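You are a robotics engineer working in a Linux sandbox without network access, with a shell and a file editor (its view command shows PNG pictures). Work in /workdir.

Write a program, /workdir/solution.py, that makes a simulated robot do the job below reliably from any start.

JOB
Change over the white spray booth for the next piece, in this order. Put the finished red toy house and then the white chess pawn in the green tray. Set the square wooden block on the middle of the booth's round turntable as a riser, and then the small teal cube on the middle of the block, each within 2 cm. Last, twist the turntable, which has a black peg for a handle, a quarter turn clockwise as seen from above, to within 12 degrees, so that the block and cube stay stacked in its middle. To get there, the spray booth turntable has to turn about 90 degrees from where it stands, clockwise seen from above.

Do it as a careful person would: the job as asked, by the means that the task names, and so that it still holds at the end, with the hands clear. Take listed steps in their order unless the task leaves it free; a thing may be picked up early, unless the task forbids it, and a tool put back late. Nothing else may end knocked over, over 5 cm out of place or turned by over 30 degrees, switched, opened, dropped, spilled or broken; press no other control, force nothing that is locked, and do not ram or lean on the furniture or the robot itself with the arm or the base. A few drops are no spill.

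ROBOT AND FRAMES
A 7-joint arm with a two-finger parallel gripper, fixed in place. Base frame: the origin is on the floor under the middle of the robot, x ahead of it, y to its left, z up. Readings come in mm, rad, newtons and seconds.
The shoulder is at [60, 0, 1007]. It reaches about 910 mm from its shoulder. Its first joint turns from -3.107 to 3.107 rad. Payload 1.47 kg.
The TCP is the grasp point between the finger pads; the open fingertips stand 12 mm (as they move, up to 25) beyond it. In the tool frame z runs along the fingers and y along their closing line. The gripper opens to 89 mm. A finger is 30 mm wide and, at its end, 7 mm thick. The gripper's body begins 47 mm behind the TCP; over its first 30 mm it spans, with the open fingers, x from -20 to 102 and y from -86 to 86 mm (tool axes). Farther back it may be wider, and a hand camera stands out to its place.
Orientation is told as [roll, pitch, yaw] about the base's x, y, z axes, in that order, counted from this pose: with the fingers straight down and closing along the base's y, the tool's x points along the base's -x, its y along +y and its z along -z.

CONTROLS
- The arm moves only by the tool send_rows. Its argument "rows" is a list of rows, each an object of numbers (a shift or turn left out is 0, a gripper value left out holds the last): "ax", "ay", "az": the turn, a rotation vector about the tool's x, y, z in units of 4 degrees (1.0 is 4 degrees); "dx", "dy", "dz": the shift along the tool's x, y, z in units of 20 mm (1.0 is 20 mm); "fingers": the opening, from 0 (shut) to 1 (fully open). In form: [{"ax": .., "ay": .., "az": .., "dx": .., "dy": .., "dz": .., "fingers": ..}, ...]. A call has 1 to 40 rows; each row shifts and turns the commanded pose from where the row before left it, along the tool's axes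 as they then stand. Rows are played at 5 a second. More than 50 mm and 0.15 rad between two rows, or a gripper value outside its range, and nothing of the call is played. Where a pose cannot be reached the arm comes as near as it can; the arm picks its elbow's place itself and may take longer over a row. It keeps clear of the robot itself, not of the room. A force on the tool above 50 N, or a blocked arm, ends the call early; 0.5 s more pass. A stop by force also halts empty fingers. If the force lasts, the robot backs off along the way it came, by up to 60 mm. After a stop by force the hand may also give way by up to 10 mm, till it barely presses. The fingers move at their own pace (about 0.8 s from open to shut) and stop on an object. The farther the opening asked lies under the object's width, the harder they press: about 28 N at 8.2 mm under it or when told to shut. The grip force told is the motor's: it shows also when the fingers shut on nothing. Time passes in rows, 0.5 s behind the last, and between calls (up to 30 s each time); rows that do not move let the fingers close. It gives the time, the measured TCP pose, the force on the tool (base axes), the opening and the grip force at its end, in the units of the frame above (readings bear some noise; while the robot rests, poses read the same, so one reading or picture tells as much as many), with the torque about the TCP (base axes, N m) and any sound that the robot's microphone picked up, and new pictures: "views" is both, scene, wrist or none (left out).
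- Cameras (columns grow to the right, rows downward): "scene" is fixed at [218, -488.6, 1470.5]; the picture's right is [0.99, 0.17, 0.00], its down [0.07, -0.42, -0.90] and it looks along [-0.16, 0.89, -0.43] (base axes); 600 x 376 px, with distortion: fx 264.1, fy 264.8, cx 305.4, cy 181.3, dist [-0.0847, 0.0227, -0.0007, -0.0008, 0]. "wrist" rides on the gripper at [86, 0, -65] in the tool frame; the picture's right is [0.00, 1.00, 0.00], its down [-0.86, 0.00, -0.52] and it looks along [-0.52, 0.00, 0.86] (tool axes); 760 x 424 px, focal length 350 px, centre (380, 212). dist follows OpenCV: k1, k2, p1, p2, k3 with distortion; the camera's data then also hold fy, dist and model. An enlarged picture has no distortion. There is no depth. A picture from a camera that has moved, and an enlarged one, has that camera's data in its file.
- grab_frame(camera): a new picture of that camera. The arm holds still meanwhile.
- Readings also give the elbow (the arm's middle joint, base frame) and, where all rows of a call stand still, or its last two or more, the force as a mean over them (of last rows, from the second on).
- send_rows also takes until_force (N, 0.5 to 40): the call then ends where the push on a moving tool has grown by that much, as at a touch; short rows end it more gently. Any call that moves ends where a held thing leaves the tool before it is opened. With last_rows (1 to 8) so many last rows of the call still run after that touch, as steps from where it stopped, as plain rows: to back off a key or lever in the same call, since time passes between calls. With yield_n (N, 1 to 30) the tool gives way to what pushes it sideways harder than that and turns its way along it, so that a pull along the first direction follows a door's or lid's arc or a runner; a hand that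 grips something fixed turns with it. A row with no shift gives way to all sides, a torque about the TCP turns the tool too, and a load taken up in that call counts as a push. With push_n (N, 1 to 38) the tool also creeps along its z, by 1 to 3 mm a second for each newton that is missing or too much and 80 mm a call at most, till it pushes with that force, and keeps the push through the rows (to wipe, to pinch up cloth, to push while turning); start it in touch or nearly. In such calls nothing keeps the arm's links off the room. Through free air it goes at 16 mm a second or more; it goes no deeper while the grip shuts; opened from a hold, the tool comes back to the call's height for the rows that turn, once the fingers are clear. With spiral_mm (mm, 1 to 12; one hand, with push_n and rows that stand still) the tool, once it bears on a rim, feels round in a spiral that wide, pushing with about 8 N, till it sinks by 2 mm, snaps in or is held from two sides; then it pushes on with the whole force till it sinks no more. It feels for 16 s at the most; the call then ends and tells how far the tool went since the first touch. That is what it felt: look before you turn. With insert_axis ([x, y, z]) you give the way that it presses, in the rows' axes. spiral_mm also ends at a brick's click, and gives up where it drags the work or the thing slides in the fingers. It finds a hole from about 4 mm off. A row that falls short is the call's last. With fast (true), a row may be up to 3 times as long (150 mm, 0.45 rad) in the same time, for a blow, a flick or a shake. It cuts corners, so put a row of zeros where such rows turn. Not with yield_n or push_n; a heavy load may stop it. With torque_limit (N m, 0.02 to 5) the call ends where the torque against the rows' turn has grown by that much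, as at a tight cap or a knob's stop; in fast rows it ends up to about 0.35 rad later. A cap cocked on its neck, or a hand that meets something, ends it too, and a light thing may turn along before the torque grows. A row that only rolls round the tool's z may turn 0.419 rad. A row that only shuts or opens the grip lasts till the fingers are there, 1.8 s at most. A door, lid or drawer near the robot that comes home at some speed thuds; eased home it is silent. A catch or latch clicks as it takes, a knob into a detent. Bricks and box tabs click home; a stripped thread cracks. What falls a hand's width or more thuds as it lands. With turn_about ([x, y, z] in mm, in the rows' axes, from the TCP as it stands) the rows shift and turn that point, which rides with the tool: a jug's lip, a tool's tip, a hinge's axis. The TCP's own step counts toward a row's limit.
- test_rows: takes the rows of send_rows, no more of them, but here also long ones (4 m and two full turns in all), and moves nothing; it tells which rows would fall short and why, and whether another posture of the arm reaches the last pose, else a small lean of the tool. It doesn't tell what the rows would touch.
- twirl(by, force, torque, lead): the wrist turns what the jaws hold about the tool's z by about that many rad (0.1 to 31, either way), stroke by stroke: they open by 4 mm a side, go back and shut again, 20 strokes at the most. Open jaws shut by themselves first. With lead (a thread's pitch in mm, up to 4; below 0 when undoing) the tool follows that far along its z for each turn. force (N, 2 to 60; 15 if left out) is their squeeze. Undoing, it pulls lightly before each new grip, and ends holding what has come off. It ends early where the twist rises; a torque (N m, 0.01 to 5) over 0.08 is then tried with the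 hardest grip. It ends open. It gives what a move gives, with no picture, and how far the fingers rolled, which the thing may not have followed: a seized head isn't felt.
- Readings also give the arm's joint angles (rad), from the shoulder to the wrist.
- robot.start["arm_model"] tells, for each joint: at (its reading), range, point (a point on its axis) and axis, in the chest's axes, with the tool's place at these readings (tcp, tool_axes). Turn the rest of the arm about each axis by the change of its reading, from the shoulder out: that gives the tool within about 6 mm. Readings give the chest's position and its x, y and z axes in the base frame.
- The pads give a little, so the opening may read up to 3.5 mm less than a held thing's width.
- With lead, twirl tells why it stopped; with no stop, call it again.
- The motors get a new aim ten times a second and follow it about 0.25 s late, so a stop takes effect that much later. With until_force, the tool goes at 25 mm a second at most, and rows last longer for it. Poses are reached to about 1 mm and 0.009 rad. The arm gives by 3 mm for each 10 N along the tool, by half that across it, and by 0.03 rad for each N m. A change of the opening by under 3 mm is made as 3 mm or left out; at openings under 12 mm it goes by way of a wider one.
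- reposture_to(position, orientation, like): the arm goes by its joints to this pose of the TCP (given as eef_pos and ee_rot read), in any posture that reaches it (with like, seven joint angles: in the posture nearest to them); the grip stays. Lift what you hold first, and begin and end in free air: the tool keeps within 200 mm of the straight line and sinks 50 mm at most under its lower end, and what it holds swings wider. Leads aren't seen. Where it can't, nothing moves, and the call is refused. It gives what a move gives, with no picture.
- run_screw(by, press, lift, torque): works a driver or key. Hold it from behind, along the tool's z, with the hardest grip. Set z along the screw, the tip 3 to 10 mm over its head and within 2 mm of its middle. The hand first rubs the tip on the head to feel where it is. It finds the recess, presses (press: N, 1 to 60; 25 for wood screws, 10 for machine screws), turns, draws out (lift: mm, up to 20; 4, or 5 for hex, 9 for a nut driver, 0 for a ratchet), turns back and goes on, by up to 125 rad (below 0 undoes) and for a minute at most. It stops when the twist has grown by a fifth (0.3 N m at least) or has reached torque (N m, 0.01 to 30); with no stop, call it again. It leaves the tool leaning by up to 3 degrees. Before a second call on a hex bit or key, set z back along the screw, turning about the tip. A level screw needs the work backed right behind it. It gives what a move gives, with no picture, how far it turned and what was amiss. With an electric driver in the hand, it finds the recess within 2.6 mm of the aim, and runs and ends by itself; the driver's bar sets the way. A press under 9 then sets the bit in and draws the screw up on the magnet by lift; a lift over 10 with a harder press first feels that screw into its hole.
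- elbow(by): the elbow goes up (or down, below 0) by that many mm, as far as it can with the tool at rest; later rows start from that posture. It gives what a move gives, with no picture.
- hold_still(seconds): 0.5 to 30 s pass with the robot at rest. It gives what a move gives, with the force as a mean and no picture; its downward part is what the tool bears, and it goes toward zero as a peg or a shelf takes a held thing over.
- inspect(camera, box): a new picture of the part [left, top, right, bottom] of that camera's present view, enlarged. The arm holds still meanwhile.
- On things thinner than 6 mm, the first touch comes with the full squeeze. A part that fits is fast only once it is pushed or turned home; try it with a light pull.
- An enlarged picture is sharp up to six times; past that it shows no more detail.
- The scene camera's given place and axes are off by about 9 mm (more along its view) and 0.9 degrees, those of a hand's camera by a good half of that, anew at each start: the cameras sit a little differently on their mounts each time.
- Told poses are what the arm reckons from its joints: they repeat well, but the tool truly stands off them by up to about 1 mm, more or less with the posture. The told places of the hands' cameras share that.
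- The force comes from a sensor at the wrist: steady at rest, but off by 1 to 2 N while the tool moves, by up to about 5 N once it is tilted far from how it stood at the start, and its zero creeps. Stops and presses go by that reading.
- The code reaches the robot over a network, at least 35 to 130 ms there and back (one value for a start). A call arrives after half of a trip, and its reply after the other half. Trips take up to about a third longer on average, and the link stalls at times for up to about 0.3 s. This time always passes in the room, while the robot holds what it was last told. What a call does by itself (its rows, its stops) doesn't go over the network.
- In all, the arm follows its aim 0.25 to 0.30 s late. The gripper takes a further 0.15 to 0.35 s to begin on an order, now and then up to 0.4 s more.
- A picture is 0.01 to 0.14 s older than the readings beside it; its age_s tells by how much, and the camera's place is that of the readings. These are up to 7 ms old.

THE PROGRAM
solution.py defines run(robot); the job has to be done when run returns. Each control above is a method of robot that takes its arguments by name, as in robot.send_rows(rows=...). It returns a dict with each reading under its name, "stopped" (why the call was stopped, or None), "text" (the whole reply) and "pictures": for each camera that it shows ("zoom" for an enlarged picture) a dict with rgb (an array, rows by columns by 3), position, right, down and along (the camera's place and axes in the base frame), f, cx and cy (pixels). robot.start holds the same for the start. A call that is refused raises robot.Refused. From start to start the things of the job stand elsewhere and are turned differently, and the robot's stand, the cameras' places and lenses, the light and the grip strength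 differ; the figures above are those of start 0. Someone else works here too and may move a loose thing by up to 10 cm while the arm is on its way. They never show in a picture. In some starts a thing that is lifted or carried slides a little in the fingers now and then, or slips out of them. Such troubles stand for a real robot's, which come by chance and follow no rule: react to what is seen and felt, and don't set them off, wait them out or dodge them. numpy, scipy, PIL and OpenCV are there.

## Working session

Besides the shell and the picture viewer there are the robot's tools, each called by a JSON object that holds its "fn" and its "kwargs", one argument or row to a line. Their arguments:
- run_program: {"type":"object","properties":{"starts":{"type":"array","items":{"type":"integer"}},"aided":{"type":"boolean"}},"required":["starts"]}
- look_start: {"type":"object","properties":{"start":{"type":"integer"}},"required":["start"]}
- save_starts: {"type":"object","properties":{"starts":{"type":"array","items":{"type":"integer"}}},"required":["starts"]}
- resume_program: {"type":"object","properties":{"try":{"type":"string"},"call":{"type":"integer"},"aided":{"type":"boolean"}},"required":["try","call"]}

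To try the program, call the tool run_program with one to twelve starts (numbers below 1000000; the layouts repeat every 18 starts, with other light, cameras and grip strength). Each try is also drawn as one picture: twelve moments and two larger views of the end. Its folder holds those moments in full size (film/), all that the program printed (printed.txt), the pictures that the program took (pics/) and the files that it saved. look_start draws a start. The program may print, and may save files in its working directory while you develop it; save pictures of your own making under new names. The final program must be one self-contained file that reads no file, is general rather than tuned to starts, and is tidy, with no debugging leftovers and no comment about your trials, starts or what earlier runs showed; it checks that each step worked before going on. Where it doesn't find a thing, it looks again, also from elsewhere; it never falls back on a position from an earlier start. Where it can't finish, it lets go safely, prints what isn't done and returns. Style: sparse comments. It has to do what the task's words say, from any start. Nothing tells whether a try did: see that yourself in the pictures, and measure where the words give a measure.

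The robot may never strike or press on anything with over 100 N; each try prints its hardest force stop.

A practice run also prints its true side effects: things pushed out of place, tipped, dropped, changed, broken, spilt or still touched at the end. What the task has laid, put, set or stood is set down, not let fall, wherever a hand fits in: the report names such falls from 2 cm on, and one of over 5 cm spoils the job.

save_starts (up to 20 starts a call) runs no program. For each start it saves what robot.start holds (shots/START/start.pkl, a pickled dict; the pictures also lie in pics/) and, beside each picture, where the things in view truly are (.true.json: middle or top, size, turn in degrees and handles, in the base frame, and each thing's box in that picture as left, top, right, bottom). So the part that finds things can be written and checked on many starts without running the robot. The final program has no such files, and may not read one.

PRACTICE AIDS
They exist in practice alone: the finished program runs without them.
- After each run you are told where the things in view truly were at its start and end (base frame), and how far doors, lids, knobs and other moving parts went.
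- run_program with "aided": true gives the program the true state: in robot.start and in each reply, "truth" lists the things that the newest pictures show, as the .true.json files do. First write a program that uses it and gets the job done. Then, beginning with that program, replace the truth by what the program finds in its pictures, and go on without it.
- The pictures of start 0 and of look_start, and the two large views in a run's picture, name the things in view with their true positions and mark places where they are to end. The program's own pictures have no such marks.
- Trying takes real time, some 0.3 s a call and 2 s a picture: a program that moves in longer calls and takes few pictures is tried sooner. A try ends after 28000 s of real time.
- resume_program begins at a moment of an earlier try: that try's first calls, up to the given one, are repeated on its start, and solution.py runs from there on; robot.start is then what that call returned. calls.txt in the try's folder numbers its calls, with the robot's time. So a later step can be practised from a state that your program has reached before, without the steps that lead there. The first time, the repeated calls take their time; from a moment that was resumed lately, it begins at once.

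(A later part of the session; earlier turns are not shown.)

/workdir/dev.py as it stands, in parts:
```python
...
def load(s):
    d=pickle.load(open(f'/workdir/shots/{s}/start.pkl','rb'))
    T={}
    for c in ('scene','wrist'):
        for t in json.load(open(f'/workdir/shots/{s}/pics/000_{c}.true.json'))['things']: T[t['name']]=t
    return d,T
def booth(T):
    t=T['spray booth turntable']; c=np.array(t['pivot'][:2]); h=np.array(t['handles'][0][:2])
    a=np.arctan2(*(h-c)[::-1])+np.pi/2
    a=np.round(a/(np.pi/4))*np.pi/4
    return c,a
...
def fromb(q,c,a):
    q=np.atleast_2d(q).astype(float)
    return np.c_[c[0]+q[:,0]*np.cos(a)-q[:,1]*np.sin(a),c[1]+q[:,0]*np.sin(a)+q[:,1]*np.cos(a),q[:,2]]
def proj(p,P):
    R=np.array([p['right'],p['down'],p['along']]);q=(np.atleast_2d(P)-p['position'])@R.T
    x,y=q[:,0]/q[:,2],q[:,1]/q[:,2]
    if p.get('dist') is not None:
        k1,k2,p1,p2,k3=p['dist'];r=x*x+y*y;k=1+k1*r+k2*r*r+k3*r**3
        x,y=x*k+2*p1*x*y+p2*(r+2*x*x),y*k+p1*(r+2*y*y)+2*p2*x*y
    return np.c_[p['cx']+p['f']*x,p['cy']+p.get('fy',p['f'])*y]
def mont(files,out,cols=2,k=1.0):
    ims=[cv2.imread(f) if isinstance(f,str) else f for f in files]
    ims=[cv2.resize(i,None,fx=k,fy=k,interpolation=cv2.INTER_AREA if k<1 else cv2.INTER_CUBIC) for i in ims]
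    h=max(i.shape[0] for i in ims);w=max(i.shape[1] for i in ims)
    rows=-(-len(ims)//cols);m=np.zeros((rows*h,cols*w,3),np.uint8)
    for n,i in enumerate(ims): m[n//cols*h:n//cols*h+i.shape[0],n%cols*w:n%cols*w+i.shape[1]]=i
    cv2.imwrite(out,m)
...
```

View /workdir/a.png

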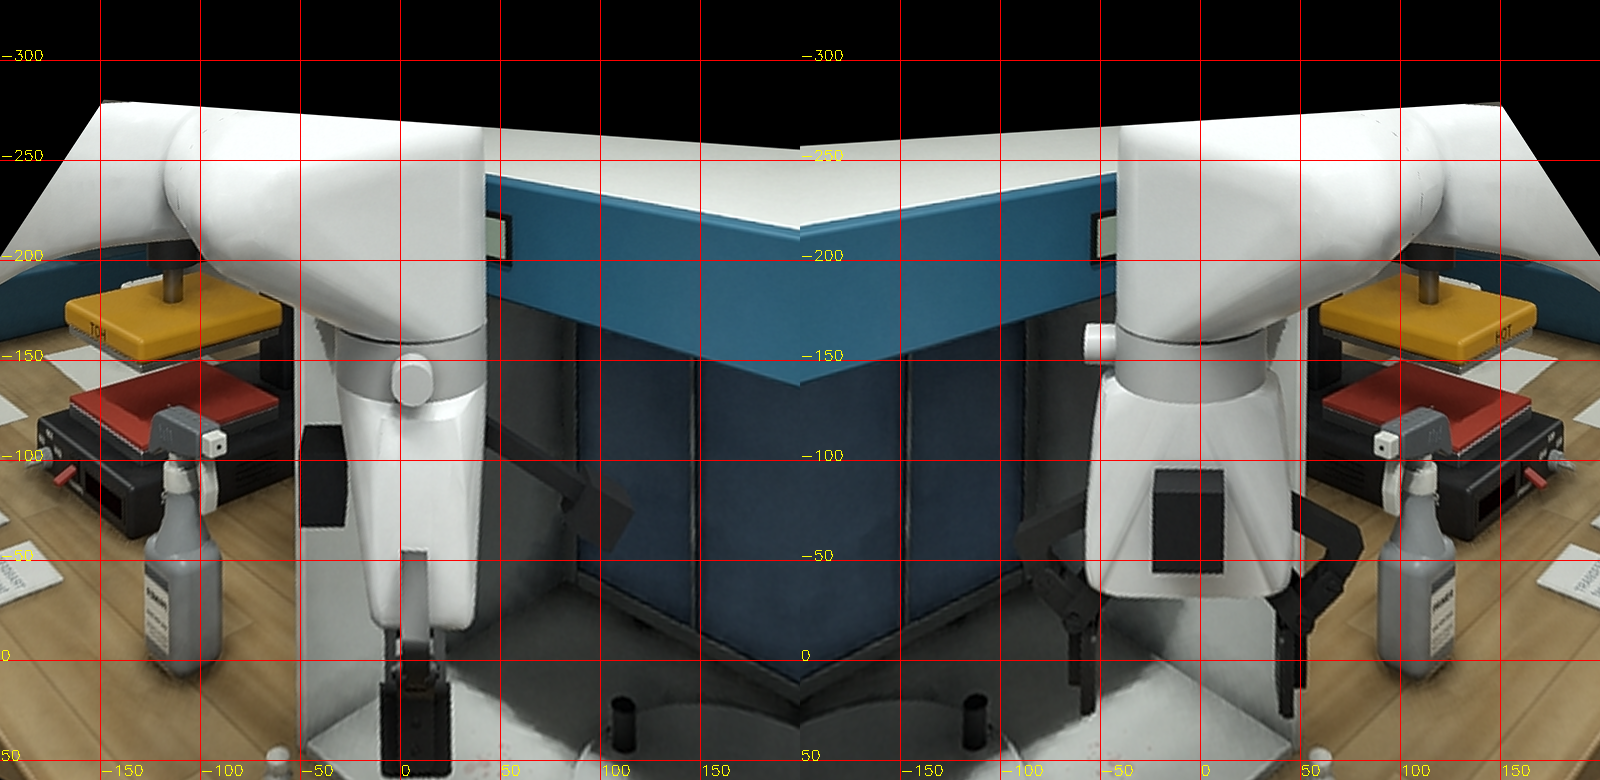

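{"fn": "run_program", "kwargs": {
  "starts": [13],
  "aided": true
}}

```text
start 13: the program ran to its end; ended at 26 s after 24 calls; force stops 0; side effects: none; picture: runs/006_start13/film.png
truly, at the start (base frame, mm): toy house middle [608.0, 205.0, 952.0], turned 180.0 degrees; green tray middle [473.0, 534.0, 917.0], turned -92.0 degrees; chess pawn middle [460.0, -81.0, 925.0], turned 63.0 degrees; wooden block middle [401.0, 361.0, 915.0], turned -116.0 degrees; spray booth turntable top top [660.0, 150.0, 930.0], turned -90.0 degrees; test cube middle [414.0, 233.0, 912.0], turned 39.0 degrees; spray booth turntable middle [660.0, 149.0, 923.0], turned to 0.0 degrees (shut 0.0, open 360.0); spray booth fan switch middle [483.0, -70.0, 1327.0], turned to -0.0 degrees (shut 0.0, open 50.0)
truly, at the end (base frame, mm): toy house middle [608.0, 205.0, 952.0], turned 180.0 degrees; green tray middle [473.0, 534.0, 917.0], turned -92.0 degrees; chess pawn middle [437.0, -3.0, 925.0], turned 64.0 degrees; wooden block middle [401.0, 361.0, 915.0], turned -116.0 degrees; spray booth turntable top top [660.0, 150.0, 930.0], turned -90.0 degrees; test cube middle [414.0, 233.0, 912.0], turned 39.0 degrees; spray booth turntable middle [660.0, 149.0, 923.0], turned to 0.0 degrees (shut 0.0, open 360.0); primed drawer middle [537.0, 299.0, 719.0], slid to 0.0 (shut 0.0, open 380.0); spray booth fan switch middle [483.0, -70.0, 1327.0], turned to -0.0 degrees (shut 0.0, open 50.0); primer sprayer middle [500.0, -267.0, 1006.0], turned -90.0 degrees
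truly, parts that move: spray booth turntable turns from 0 (shut) to 360 (open) degrees: 0 at the start, 0 to 0 on the way, 0 at the end; spray booth fan switch turns from 0 (shut) to 50 (open) degrees: -0 at the start, -0 to -0 on the way, -0 at the end; primed drawer slides from 0 (shut) to 380 (open) mm: 0 at the start, 0 to 0 on the way, 0 at the end
0.3  0.8] 0.491925107329249 q3=0: [-0.2  -0.63  0.    2.64 -0.    0.79  0.  ]
[297, 104, 457, 264] (424, 760, 3) 927.2
chess pawn 10.4 [391.1, -66.3, 955.0] [-0.009, 0.874, 2.939] [-0.133, -0.929, -0.475, 3.143, -1.168, 0.07, 0.737] [-147.9, 3.8, 1220.0] [0.4, 0.0, 0.1] None
   err [-0.3  0.8  0. ] 0.41331983755416773 q3=0: [-0.2  -0.97  0.    3.24 -0.    0.    0.  ]
[302, 94, 462, 254] (424, 760, 3) 927.2
chess pawn 12.1 [460.0, -80.6, 1024.8] [0.004, 0.347, 2.943] [0.538, -0.625, -0.621, 2.435, -0.506, 0.932, 0.394] [-42.1, -96.0, 1270.0] [0.0, -0.4, -0.1] None
   err [ 0.   0.4 -0.2] 0.24598413735757552 q3=0: [-0.2  -0.5   0.    2.46 -0.    0.83  0.  ]
chess pawn 15.1 [429.4, 250.3, 1059.4] [0.0, 0.614, -3.141] [0.695, -0.442, 0.047, 2.391, -0.548, 0.792, 1.051] [-1.0, -48.0, 1294.1] [0.6, -0.2, 0.1] None
   err [-0.6  0.3 -0.6] 0.18279032538052356 q3=0: [ 0.75 -0.44  0.    2.38 -0.57  0.81  1.07]
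toy house 16.9 [578.0, 203.6, 1012.7] [-0.002, 0.613, -3.142] [0.564, -0.063, -0.143, 2.197, -0.532, 0.492, 0.824] [92.0, 12.0, 1302.8] [0.0, 0.0, 0.0] None
   err [ 0.  -1.4  0.7] 0.15988639488311168 q3=0: [ 0.42 -0.06  0.    2.2  -0.52  0.49  0.82]
[287, 153, 467, 333] (424, 760, 3) 824.2
toy house 18.5 [518.0, 205.8, 982.5] [-0.009, 1.047, 3.136] [0.442, -0.215, 0.045, 2.491, -1.854, 0.424, 2.147] [48.9, -2.9, 1304.1] [0.7, -0.3, 0.0] None
   err [0.  0.8 0.5] 0.2872849352810058 q3=0: [ 0.49 -0.21  0.    2.49 -1.85  0.44  2.14]
[292, 72, 472, 252] (424, 760, 3) 824.2
toy house 20.2 [578.1, 95.3, 1001.6] [0.005, 0.693, -3.14] [0.51, -0.182, -0.342, 2.403, -0.641, 0.271, 0.717] [65.1, -16.9, 1303.9] [0.3, 0.2, 0.2] None
   err [ 0.1  0.3 -0.4] 0.37860668726179203 q3=0: [ 0.17 -0.18  0.    2.42 -0.49  0.23  0.6 ]
[37, 165, 217, 345] (424, 760, 3) 824.2
f 21.6 [509.0, 149.6, 999.7] [0.004, 0.616, 3.141] [0.614, -0.339, -0.248, 2.494, -0.667, 0.478, 0.881] [26.9, -39.1, 1299.9] [0.1, -0.4, 0.0] None
   err [-1.  -0.4 -0.3] 0.38625346671483646 q3=0: [ 0.36 -0.33  0.    2.5  -0.5   0.43  0.76]
grip 23.0 [509.3, 149.8, 1000.0] [0.004, 0.616, 3.141] [0.614, -0.339, -0.248, 2.492, -0.667, 0.478, 0.88] [26.9, -39.1, 1299.9] [0.2, 0.2, -0.2] None
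62.1 0.0
grip 24.4 [509.3, 149.8, 999.9] [0.004, 0.616, 3.141] [0.614, -0.339, -0.248, 2.492, -0.667, 0.478, 0.88] [26.9, -39.1, 1299.9] [0.4, -0.2, -0.1] None
30.7 0.0
grip 25.9 [509.3, 149.8, 999.9] [0.004, 0.616, 3.141] [0.614, -0.339, -0.248, 2.492, -0.667, 0.478, 0.88] [26.9, -39.1, 1299.9] [0.2, 0.1, -0.1] None
0.0 22.8
```

```bash
cd /workdir; python3 - <<'E'
from dev import *;import glob
z=sorted(glob.glob('runs/006_start13/pics/*zoom*.png'));w=sorted(glob.glob('runs/006_start13/pics/*wrist.png'));print(z,w)
mont([cv2.imread(f)[:,168:592] for f in z],'a.png',3)
mont(w[1:3]+w[-4:],'b.png',2,.8)
E
```

```text
['runs/006_start13/pics/007_zoom.png', 'runs/006_start13/pics/010_zoom.png', 'runs/006_start13/pics/016_zoom.png', 'runs/006_start13/pics/020_zoom.png', 'runs/006_start13/pics/023_zoom.png'] ['runs/006_start13/pics/000_wrist.png', 'runs/006_start13/pics/006_wrist.png', 'runs/006_start13/pics/009_wrist.png', 'runs/006_start13/pics/015_wrist.png', 'runs/006_start13/pics/019_wrist.png', 'runs/006_start13/pics/022_wrist.png', 'runs/006_start13/pics/024_wrist.png', 'runs/006_start13/pics/025_wrist.png', 'runs/006_start13/pics/026_wrist.png', 'runs/006_start13/pics/028_wrist.png']
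```

View /workdir/a.png

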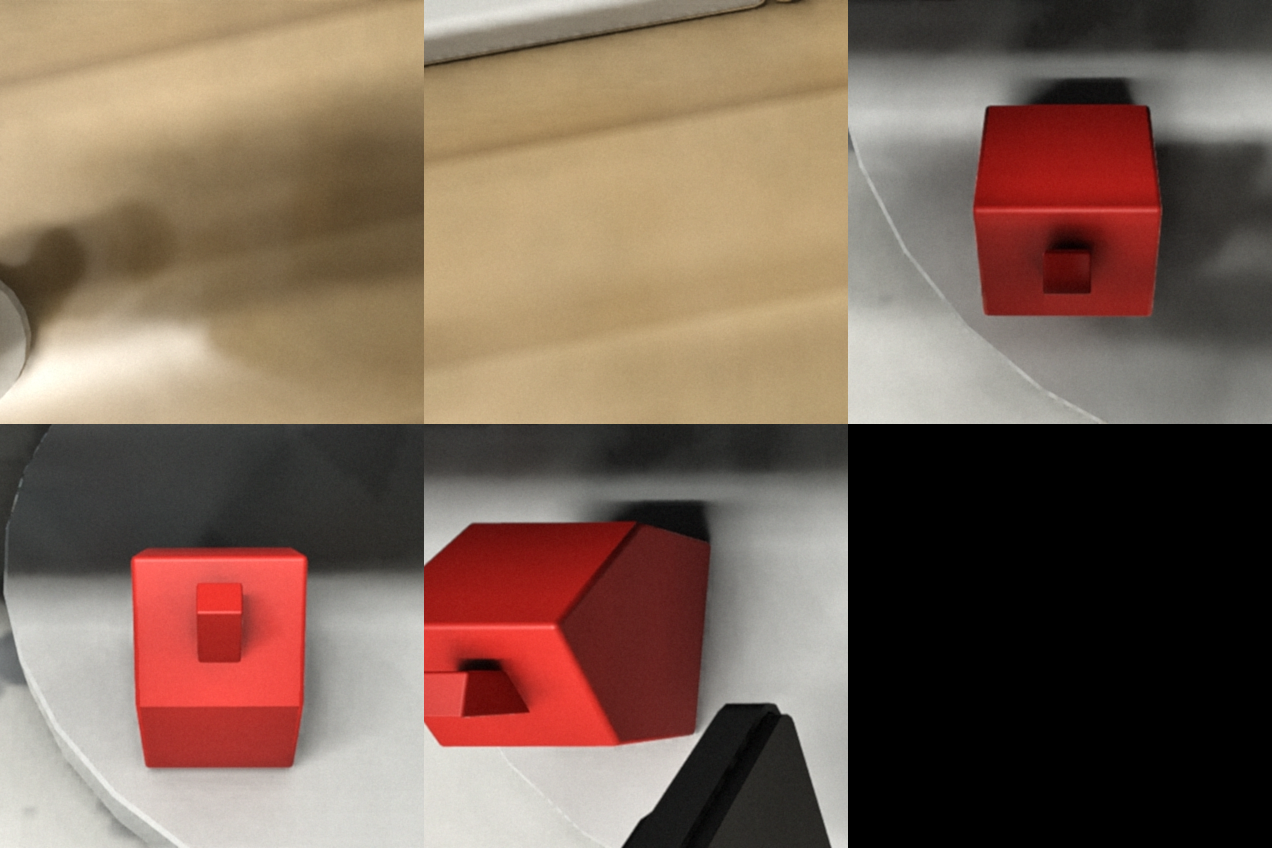

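View /workdir/b.png

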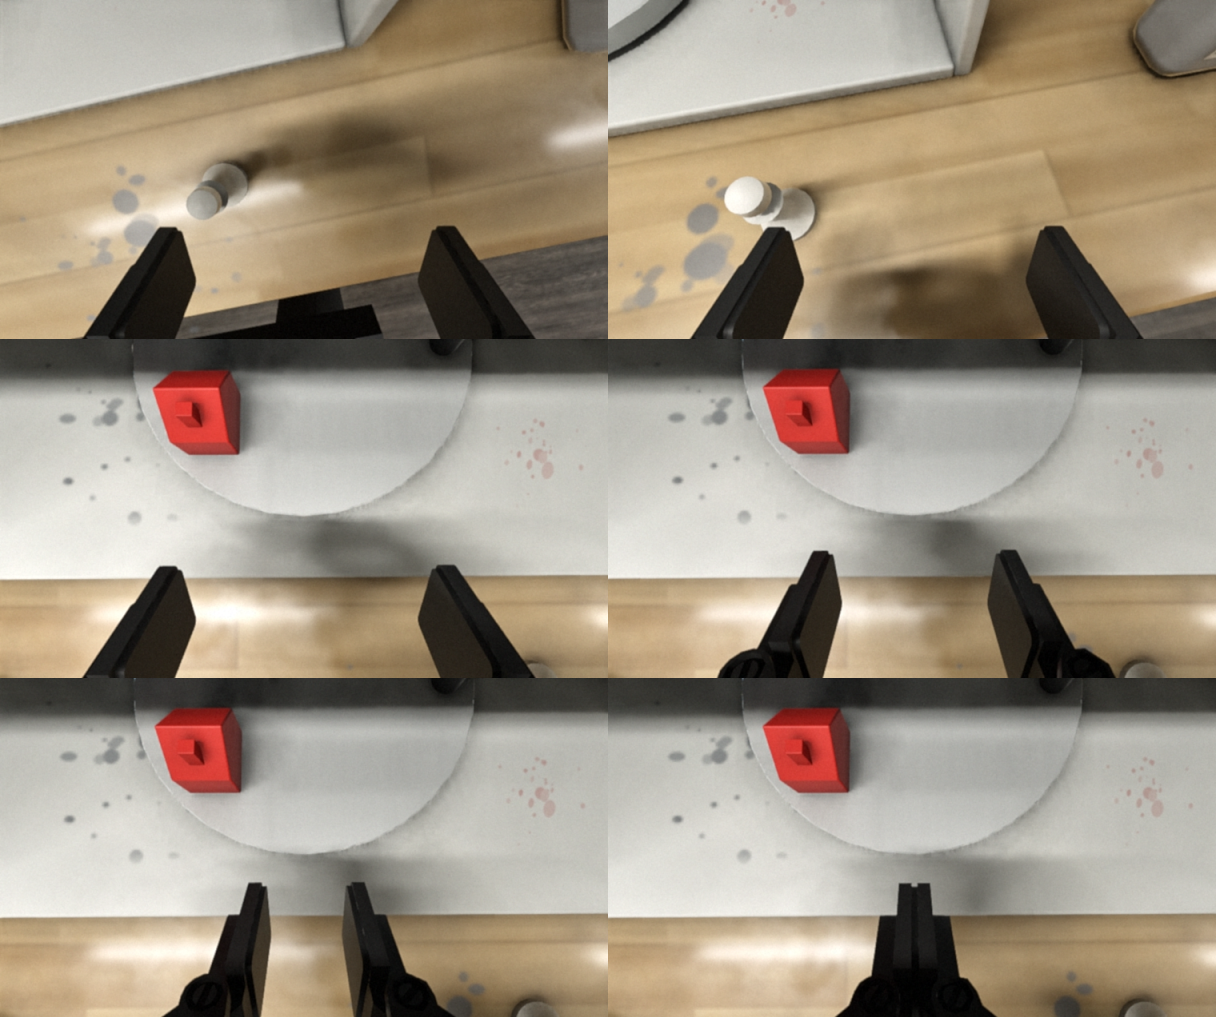

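```bash
cd /workdir; cat > solution.py <<'E'
import numpy as np
def run(robot):
    T={t['name']:t for t in robot.start['truth']}
    def pj(pic,P):
        q=np.array([pic['right'],pic['down'],pic['along']])@(np.array(P)-pic['position']);return np.array([pic['cx'],pic['cy']])+pic['f']*q[:2]/q[2]
    def zoom(cam,P,w,h):
        pic=robot.start['pictures'][cam];x,y=pj(pic,P);H,W=pic['rgb'].shape[:2]
        box=[int(max(0,x-w)),int(max(0,y-h)),int(min(W,x+w)),int(min(H,y+h))]
        robot.inspect(camera=cam,box=box)
    zoom('scene',T['chess pawn']['centre'],40,30)
    zoom('wrist',T['chess pawn']['centre'],60,40)
    zoom('scene',T['spray booth turntable']['centre'],70,45)
    zoom('scene',T['green tray']['centre'],80,50)
E
```

```text
(no output)
```

{"fn": "run_program", "kwargs": {
  "starts": [4],
  "aided": true
}}

```text
start 4: the program ran to its end; ended at 0 s after 4 calls; force stops 0; side effects: none; picture: runs/007_start4/film.png
truly, at the start (base frame, mm): toy house middle [636.0, 97.0, 952.0], turned -108.0 degrees; green tray middle [432.0, 534.0, 917.0], turned 89.0 degrees; chess pawn middle [403.0, -124.0, 925.0], turned 26.0 degrees; wooden block middle [427.0, 324.0, 915.0], turned -9.0 degrees; spray booth turntable top top [660.0, 150.0, 930.0], turned -90.0 degrees; test cube middle [421.0, 390.0, 912.0], turned 78.0 degrees; spray booth turntable middle [660.0, 149.0, 923.0], turned to 0.0 degrees (shut 0.0, open 360.0); spray booth fan switch middle [483.0, -70.0, 1327.0], turned to -0.0 degrees (shut 0.0, open 50.0); primer sprayer trigger middle [500.0, -232.0, 1066.0], turned to -0.0 degrees (shut 0.0, open 20.0)
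truly, at the end (base frame, mm): toy house middle [636.0, 97.0, 952.0], turned -108.0 degrees; green tray middle [432.0, 534.0, 917.0], turned 89.0 degrees; chess pawn middle [403.0, -124.0, 925.0], turned 26.0 degrees; wooden block middle [427.0, 324.0, 915.0], turned -9.0 degrees; spray booth turntable top top [660.0, 150.0, 930.0], turned -90.0 degrees; test cube middle [421.0, 390.0, 912.0], turned 78.0 degrees; spray booth turntable middle [660.0, 149.0, 923.0], turned to 0.0 degrees (shut 0.0, open 360.0); spray booth fan switch middle [483.0, -70.0, 1327.0], turned to -0.0 degrees (shut 0.0, open 50.0); primer sprayer trigger middle [500.0, -232.0, 1066.0], turned to -0.0 degrees (shut 0.0, open 20.0)
truly, parts that move: spray booth turntable turns from 0 (shut) to 360 (open) degrees: 0 at the start, 0 to 0 on the way, 0 at the end; spray booth fan switch turns from 0 (shut) to 50 (open) degrees: -0 at the start, -0 to -0 on the way, -0 at the end; primer sprayer trigger turns from 0 (shut) to 20 (open) degrees: -0 at the start, -0 to -0 on the way, -0 at the end
```

```bash
cd /workdir; python3 - <<'E'
from dev import *;import glob
z=sorted(glob.glob('runs/007_start4/pics/*zoom*.png'));d,T=load(4)
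out=[]
for f in z[:2]:
    P=pic(f);c=np.array(T['chess pawn']['centre']);im=P['rgb'][...,::-1].copy()
    v=(c-P['position']);v[2]=0;v/=np.linalg.norm(v);s=np.array([-v[1],v[0],0]);print(P['position'],c,P['f'])
    g=np.mgrid[70:-20:-.18,-35:35:.18];pts=np.array([c[0],c[1],900])+g[0].reshape(-1,1)*[0,0,1]+g[1].reshape(-1,1)*s
    q=proj(P,pts).astype(np.float32).reshape(*g[0].shape,2);im=cv2.remap(im,q[...,0],q[...,1],cv2.INTER_CUBIC)
    for h in range(-10,70,10): cv2.line(im,(0,int((70-h)/.18)),(60,int((70-h)/.18)),(0,0,255));cv2.putText(im,str(h),(0,int((70-h)/.18)),0,.5,(0,0,0))
    for h in range(-30,40,10): cv2.line(im,(int((35+h)/.18),470),(int((35+h)/.18),500),(0,0,255))
    out.append(im)
mont([np.hstack(out),np.hstack([cv2.imread(f)[:370] for f in z[2:]])],'a.png',1)
E
```

```text
[  58.9  645.8 1469.8] [ 403. -124.  925.] 2003.2
[ 210.3  120.3 1288.5] [ 403. -124.  925.] 1854.4
```

View /workdir/a.png

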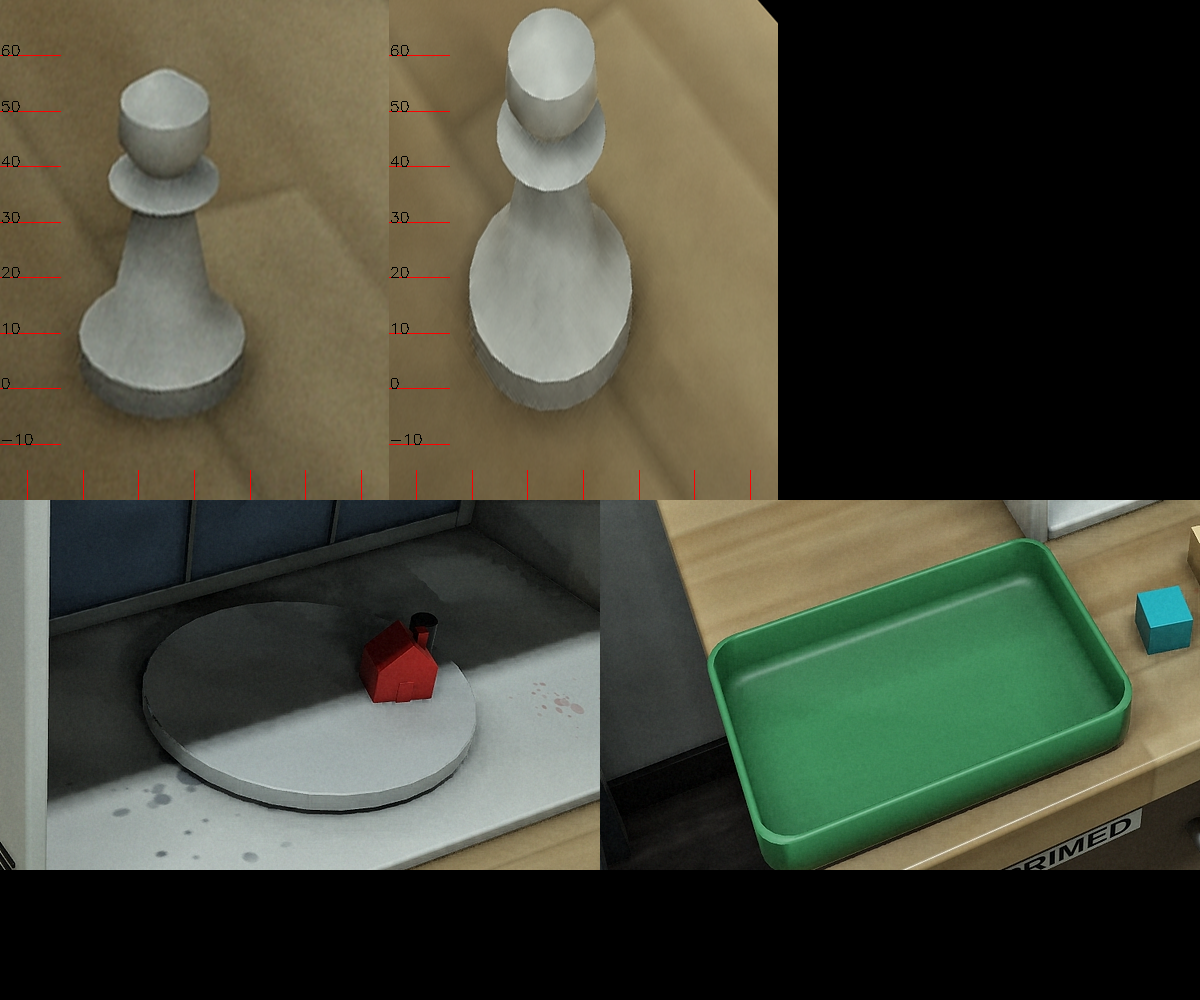

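```bash
cd /workdir; python3 - <<'E'
from dev import *
out=[]
for s in (1,9,14,6):
    d,T=load(s);c,a=booth(T);P=d['pictures']['scene']
    g=np.mgrid[1400:870:-1.,330:-330:-1.];pts=fromb(np.c_[np.full(g[0].size,-150 ),g[1].ravel(),g[0].ravel()],c,a)
    q=proj(P,pts).astype(np.float32).reshape(*g[0].shape,2);im=cv2.remap(P['rgb'][...,::-1].copy(),q[...,0],q[...,1],cv2.INTER_CUBIC)
    for h in (900,1290,1327,1360): cv2.line(im,(0,1400-h),(660,1400-h),(0,0,255))
    for v in (-280,-220,280): cv2.line(im,(330-v,0),(330-v,530),(0,0,255))
    out.append(im)
mont(out,'a.png',2)
E
```

```text
(no output)
```

View /workdir/a.png

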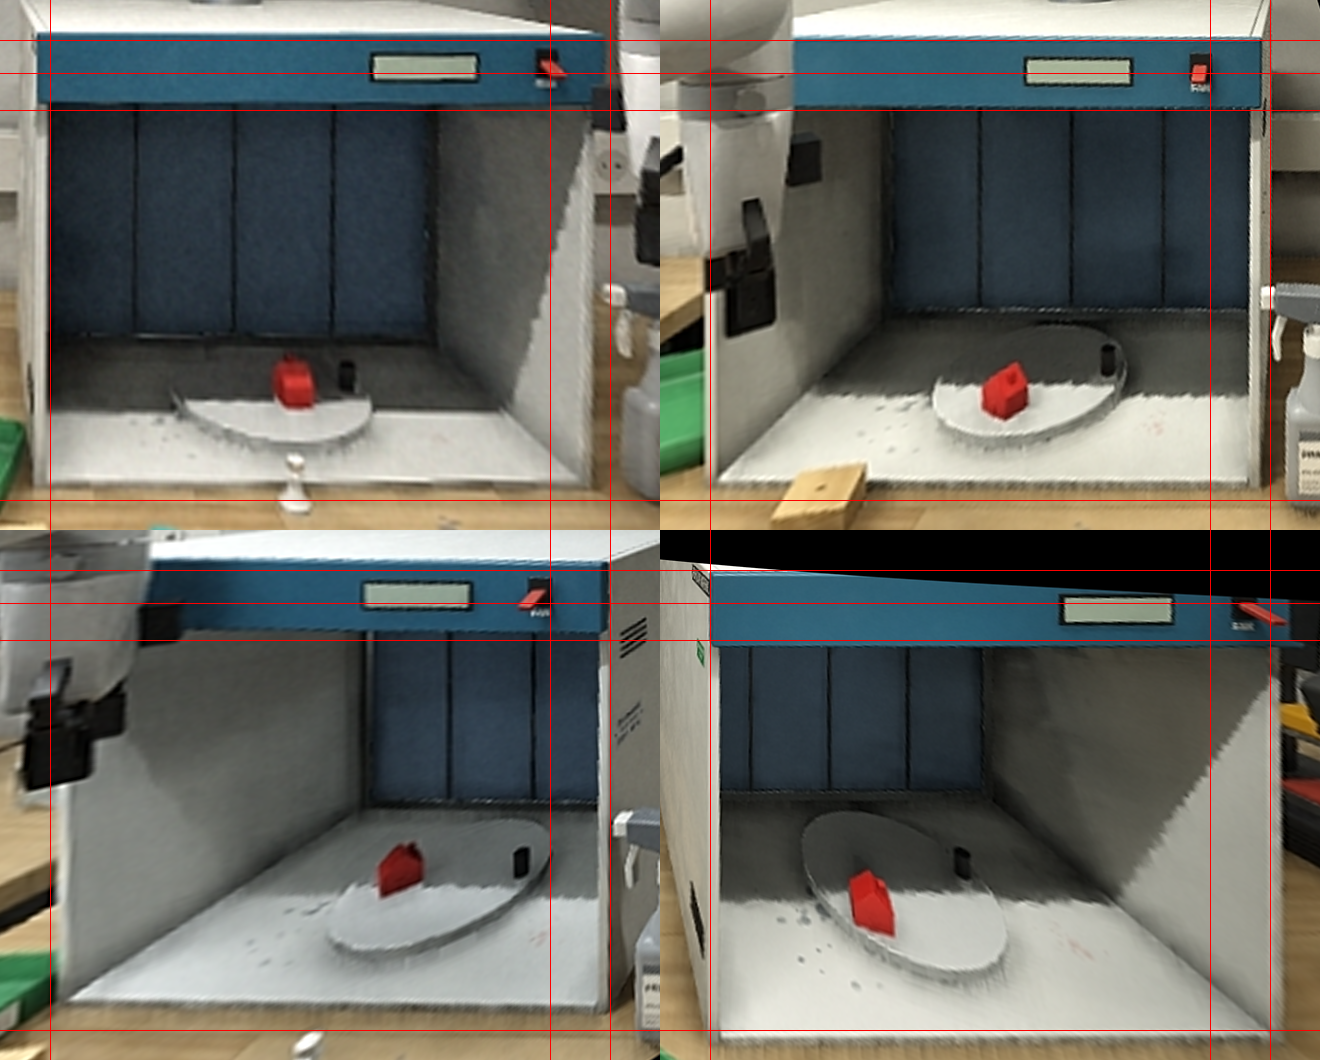

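{"fn": "save_starts", "kwargs": {
  "starts": [18,19,20,21,22,23,24,25,26,27,28,29,30,31,32,33,34,35,36,37]
}}

```text
shots/18: start.pkl, pics/000_scene.true.json, pics/000_wrist.true.json
shots/19: start.pkl, pics/000_scene.true.json, pics/000_wrist.true.json
shots/20: start.pkl, pics/000_scene.true.json, pics/000_wrist.true.json
shots/21: start.pkl, pics/000_scene.true.json, pics/000_wrist.true.json
shots/22: start.pkl, pics/000_scene.true.json, pics/000_wrist.true.json
shots/23: start.pkl, pics/000_scene.true.json, pics/000_wrist.true.json
shots/24: start.pkl, pics/000_scene.true.json, pics/000_wrist.true.json
shots/25: start.pkl, pics/000_scene.true.json, pics/000_wrist.true.json
shots/26: start.pkl, pics/000_scene.true.json, pics/000_wrist.true.json
shots/27: start.pkl, pics/000_scene.true.json, pics/000_wrist.true.json
shots/28: start.pkl, pics/000_scene.true.json, pics/000_wrist.true.json
shots/29: start.pkl, pics/000_scene.true.json, pics/000_wrist.true.json
shots/30: start.pkl, pics/000_scene.true.json, pics/000_wrist.true.json
shots/31: start.pkl, pics/000_scene.true.json, pics/000_wrist.true.json
shots/32: start.pkl, pics/000_scene.true.json, pics/000_wrist.true.json
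shots/33: start.pkl, pics/000_scene.true.json, pics/000_wrist.true.json
shots/34: start.pkl, pics/000_scene.true.json, pics/000_wrist.true.json
shots/35: start.pkl, pics/000_scene.true.json, pics/000_wrist.true.json
shots/36: start.pkl, pics/000_scene.true.json, pics/000_wrist.true.json
shots/37: start.pkl, pics/000_scene.true.json, pics/000_wrist.true.json
```

{"fn": "save_starts", "kwargs": {
  "starts": [38,39,40,41,42,43,44,45,46,47,48,49,50,51,52,53,54,55,56,57]
}}

```text
shots/38: start.pkl, pics/000_scene.true.json, pics/000_wrist.true.json
shots/39: start.pkl, pics/000_scene.true.json, pics/000_wrist.true.json
shots/40: start.pkl, pics/000_scene.true.json, pics/000_wrist.true.json
shots/41: start.pkl, pics/000_scene.true.json, pics/000_wrist.true.json
shots/42: start.pkl, pics/000_scene.true.json, pics/000_wrist.true.json
shots/43: start.pkl, pics/000_scene.true.json, pics/000_wrist.true.json
shots/44: start.pkl, pics/000_scene.true.json, pics/000_wrist.true.json
shots/45: start.pkl, pics/000_scene.true.json, pics/000_wrist.true.json
shots/46: start.pkl, pics/000_scene.true.json, pics/000_wrist.true.json
shots/47: start.pkl, pics/000_scene.true.json, pics/000_wrist.true.json
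shots/48: start.pkl, pics/000_scene.true.json, pics/000_wrist.true.json
shots/49: start.pkl, pics/000_scene.true.json, pics/000_wrist.true.json
shots/50: start.pkl, pics/000_scene.true.json, pics/000_wrist.true.json
shots/51: start.pkl, pics/000_scene.true.json, pics/000_wrist.true.json
shots/52: start.pkl, pics/000_scene.true.json, pics/000_wrist.true.json
shots/53: start.pkl, pics/000_scene.true.json, pics/000_wrist.true.json
shots/54: start.pkl, pics/000_scene.true.json, pics/000_wrist.true.json
shots/55: start.pkl, pics/000_scene.true.json, pics/000_wrist.true.json
shots/56: start.pkl, pics/000_scene.true.json, pics/000_wrist.true.json
shots/57: start.pkl, pics/000_scene.true.json, pics/000_wrist.true.json
```

{"fn": "save_starts", "kwargs": {
  "starts": [58,59,60,61,62,63,64,65,66,67,68,69,70,71]
}}

```text
shots/58: start.pkl, pics/000_scene.true.json, pics/000_wrist.true.json
shots/59: start.pkl, pics/000_scene.true.json, pics/000_wrist.true.json
shots/60: start.pkl, pics/000_scene.true.json, pics/000_wrist.true.json
shots/61: start.pkl, pics/000_scene.true.json, pics/000_wrist.true.json
shots/62: start.pkl, pics/000_scene.true.json, pics/000_wrist.true.json
shots/63: start.pkl, pics/000_scene.true.json, pics/000_wrist.true.json
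shots/64: start.pkl, pics/000_scene.true.json, pics/000_wrist.true.json
shots/65: start.pkl, pics/000_scene.true.json, pics/000_wrist.true.json
shots/66: start.pkl, pics/000_scene.true.json, pics/000_wrist.true.json
shots/67: start.pkl, pics/000_scene.true.json, pics/000_wrist.true.json
shots/68: start.pkl, pics/000_scene.true.json, pics/000_wrist.true.json
shots/69: start.pkl, pics/000_scene.true.json, pics/000_wrist.true.json
shots/70: start.pkl, pics/000_scene.true.json, pics/000_wrist.true.json
shots/71: start.pkl, pics/000_scene.true.json, pics/000_wrist.true.json
```

```bash
cd /workdir; python3 - <<'E'
from dev import *
np.set_printoptions(suppress=True,precision=2,linewidth=170)
S={}
for s in range(72):
    d,T=load(s);c,a=booth(T);P=d['pictures']['wrist'];im=cv2.GaussianBlur(P['rgb'].astype(np.float32),(0,0),1.2)
    def add(n,pts):
        q=proj(P,pts);ok=(q[:,0]>3)&(q[:,0]<756)&(q[:,1]>3)&(q[:,1]<420)&((q[:,1]<265)|(abs(q[:,0]-380)<110))
        if ok.sum()==0:return
        v=np.median(im[q[ok,1].astype(int),q[ok,0].astype(int)],0);l=np.log(v+6)
        S.setdefault(n,[]).append([l[0]-l[1],l[2]-l[1],v.mean(),s])
    vs=np.linspace(-240,240,25)
    add('floor',fromb(np.c_[vs*0-125,vs,vs*0+910],c,a));add('floordark',fromb(np.c_[vs*0+130,vs,vs*0+910],c,a));add('wood',fromb(np.c_[vs*0-240,vs,vs*0+900],c,a))
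    add('room',fromb(np.c_[vs*0-400,vs,vs*0+900],c,a))
    for n,dz in (('toy house',8),('green tray',-10),('chess pawn',18),('wooden block',15),('test cube',10)):
        p=np.array(T[n]['centre'])+[0,0,dz]
        add(n,p+([[12,0,0],[-12,0,0],[0,12,0],[0,-12,0]] if n=='wooden block' else np.zeros((1,3))))
    if s>=18:
        T0=load(s%18)[1]
        if s<24: print(s,np.array(T['toy house']['centre'])-T0['toy house']['centre'],d['eef_pos'],load(s%18)[0]['eef_pos'])
for n,v in S.items():
    v=np.array(v);print(n,len(v),'a',np.percentile(v[:,0],[0,10,50,90,100]),'b',np.percentile(v[:,1],[0,10,50,90,100]),'L',np.percentile(v[:,2],[0,50,100]).round())
v=np.array(S['floor']);print(v[np.argsort(v[:,0]-v[:,1])[[0,1,2,-3,-2,-1]]])
E
```

```text
18 [0. 0. 0.] [238.0, 310.8, 1196.7] [384.4, -41.1, 1159.2]
19 [0. 0. 0.] [262.0, -291.2, 1256.8] [214.4, -327.5, 1212.9]
20 [0. 0. 0.] [-98.4, 379.0, 1214.1] [341.2, 178.0, 1160.5]
21 [0. 0. 0.] [-29.2, 386.6, 1248.1] [30.3, 318.6, 1253.0]
22 [0. 0. 0.] [320.8, 224.1, 1240.7] [296.8, 120.5, 1223.5]
23 [ 0. -1.  0.] [86.9, 308.3, 1258.4] [260.6, 350.4, 1185.3]
floor 72 a [-0.1  -0.04 -0.01  0.02  0.07] b [-0.1  -0.08 -0.04 -0.01  0.04] L [150. 195. 254.]
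wood 72 a [0.03 0.08 0.12 0.17 0.19] b [-0.39 -0.33 -0.28 -0.22 -0.18] L [113. 151. 200.]
room 65 a [-0.01  0.02  0.06  0.19  0.29] b [-0.38 -0.29 -0.11 -0.04 -0.03] L [ 33.  78. 130.]
chess pawn 55 a [-0.05 -0.01  0.02  0.07  0.18] b [-0.32 -0.14 -0.06 -0.01  0.  ] L [ 81. 186. 255.]
floordark 50 a [-0.09 -0.07 -0.03  0.02  0.05] b [-0.15 -0.12 -0.06 -0.03 -0.  ] L [30. 58. 98.]
toy house 42 a [0.83 1.   1.32 1.6  1.75] b [-0.28 -0.19 -0.14 -0.1  -0.03] L [ 25.  73. 133.]
wooden block 47 a [0.   0.09 0.12 0.16 0.23] b [-0.39 -0.35 -0.31 -0.28 -0.22] L [128. 186. 232.]
test cube 48 a [-1.49 -1.35 -1.17 -0.88 -0.58] b [-0.02 -0.    0.04  0.08  0.11] L [ 77. 133. 176.]
green tray 33 a [-0.72 -0.7  -0.66 -0.59 -0.43] b [-0.5  -0.48 -0.43 -0.38 -0.35] L [ 83. 111. 143.]
[[ -0.1    0.04 232.26  63.  ]
 [ -0.06   0.   248.6   27.  ]
 [ -0.04   0.01 196.29  37.  ]
 [  0.02  -0.09 210.68  18.  ]
 [  0.03  -0.1  202.87   9.  ]
 [  0.07  -0.08 194.97   3.  ]]
```

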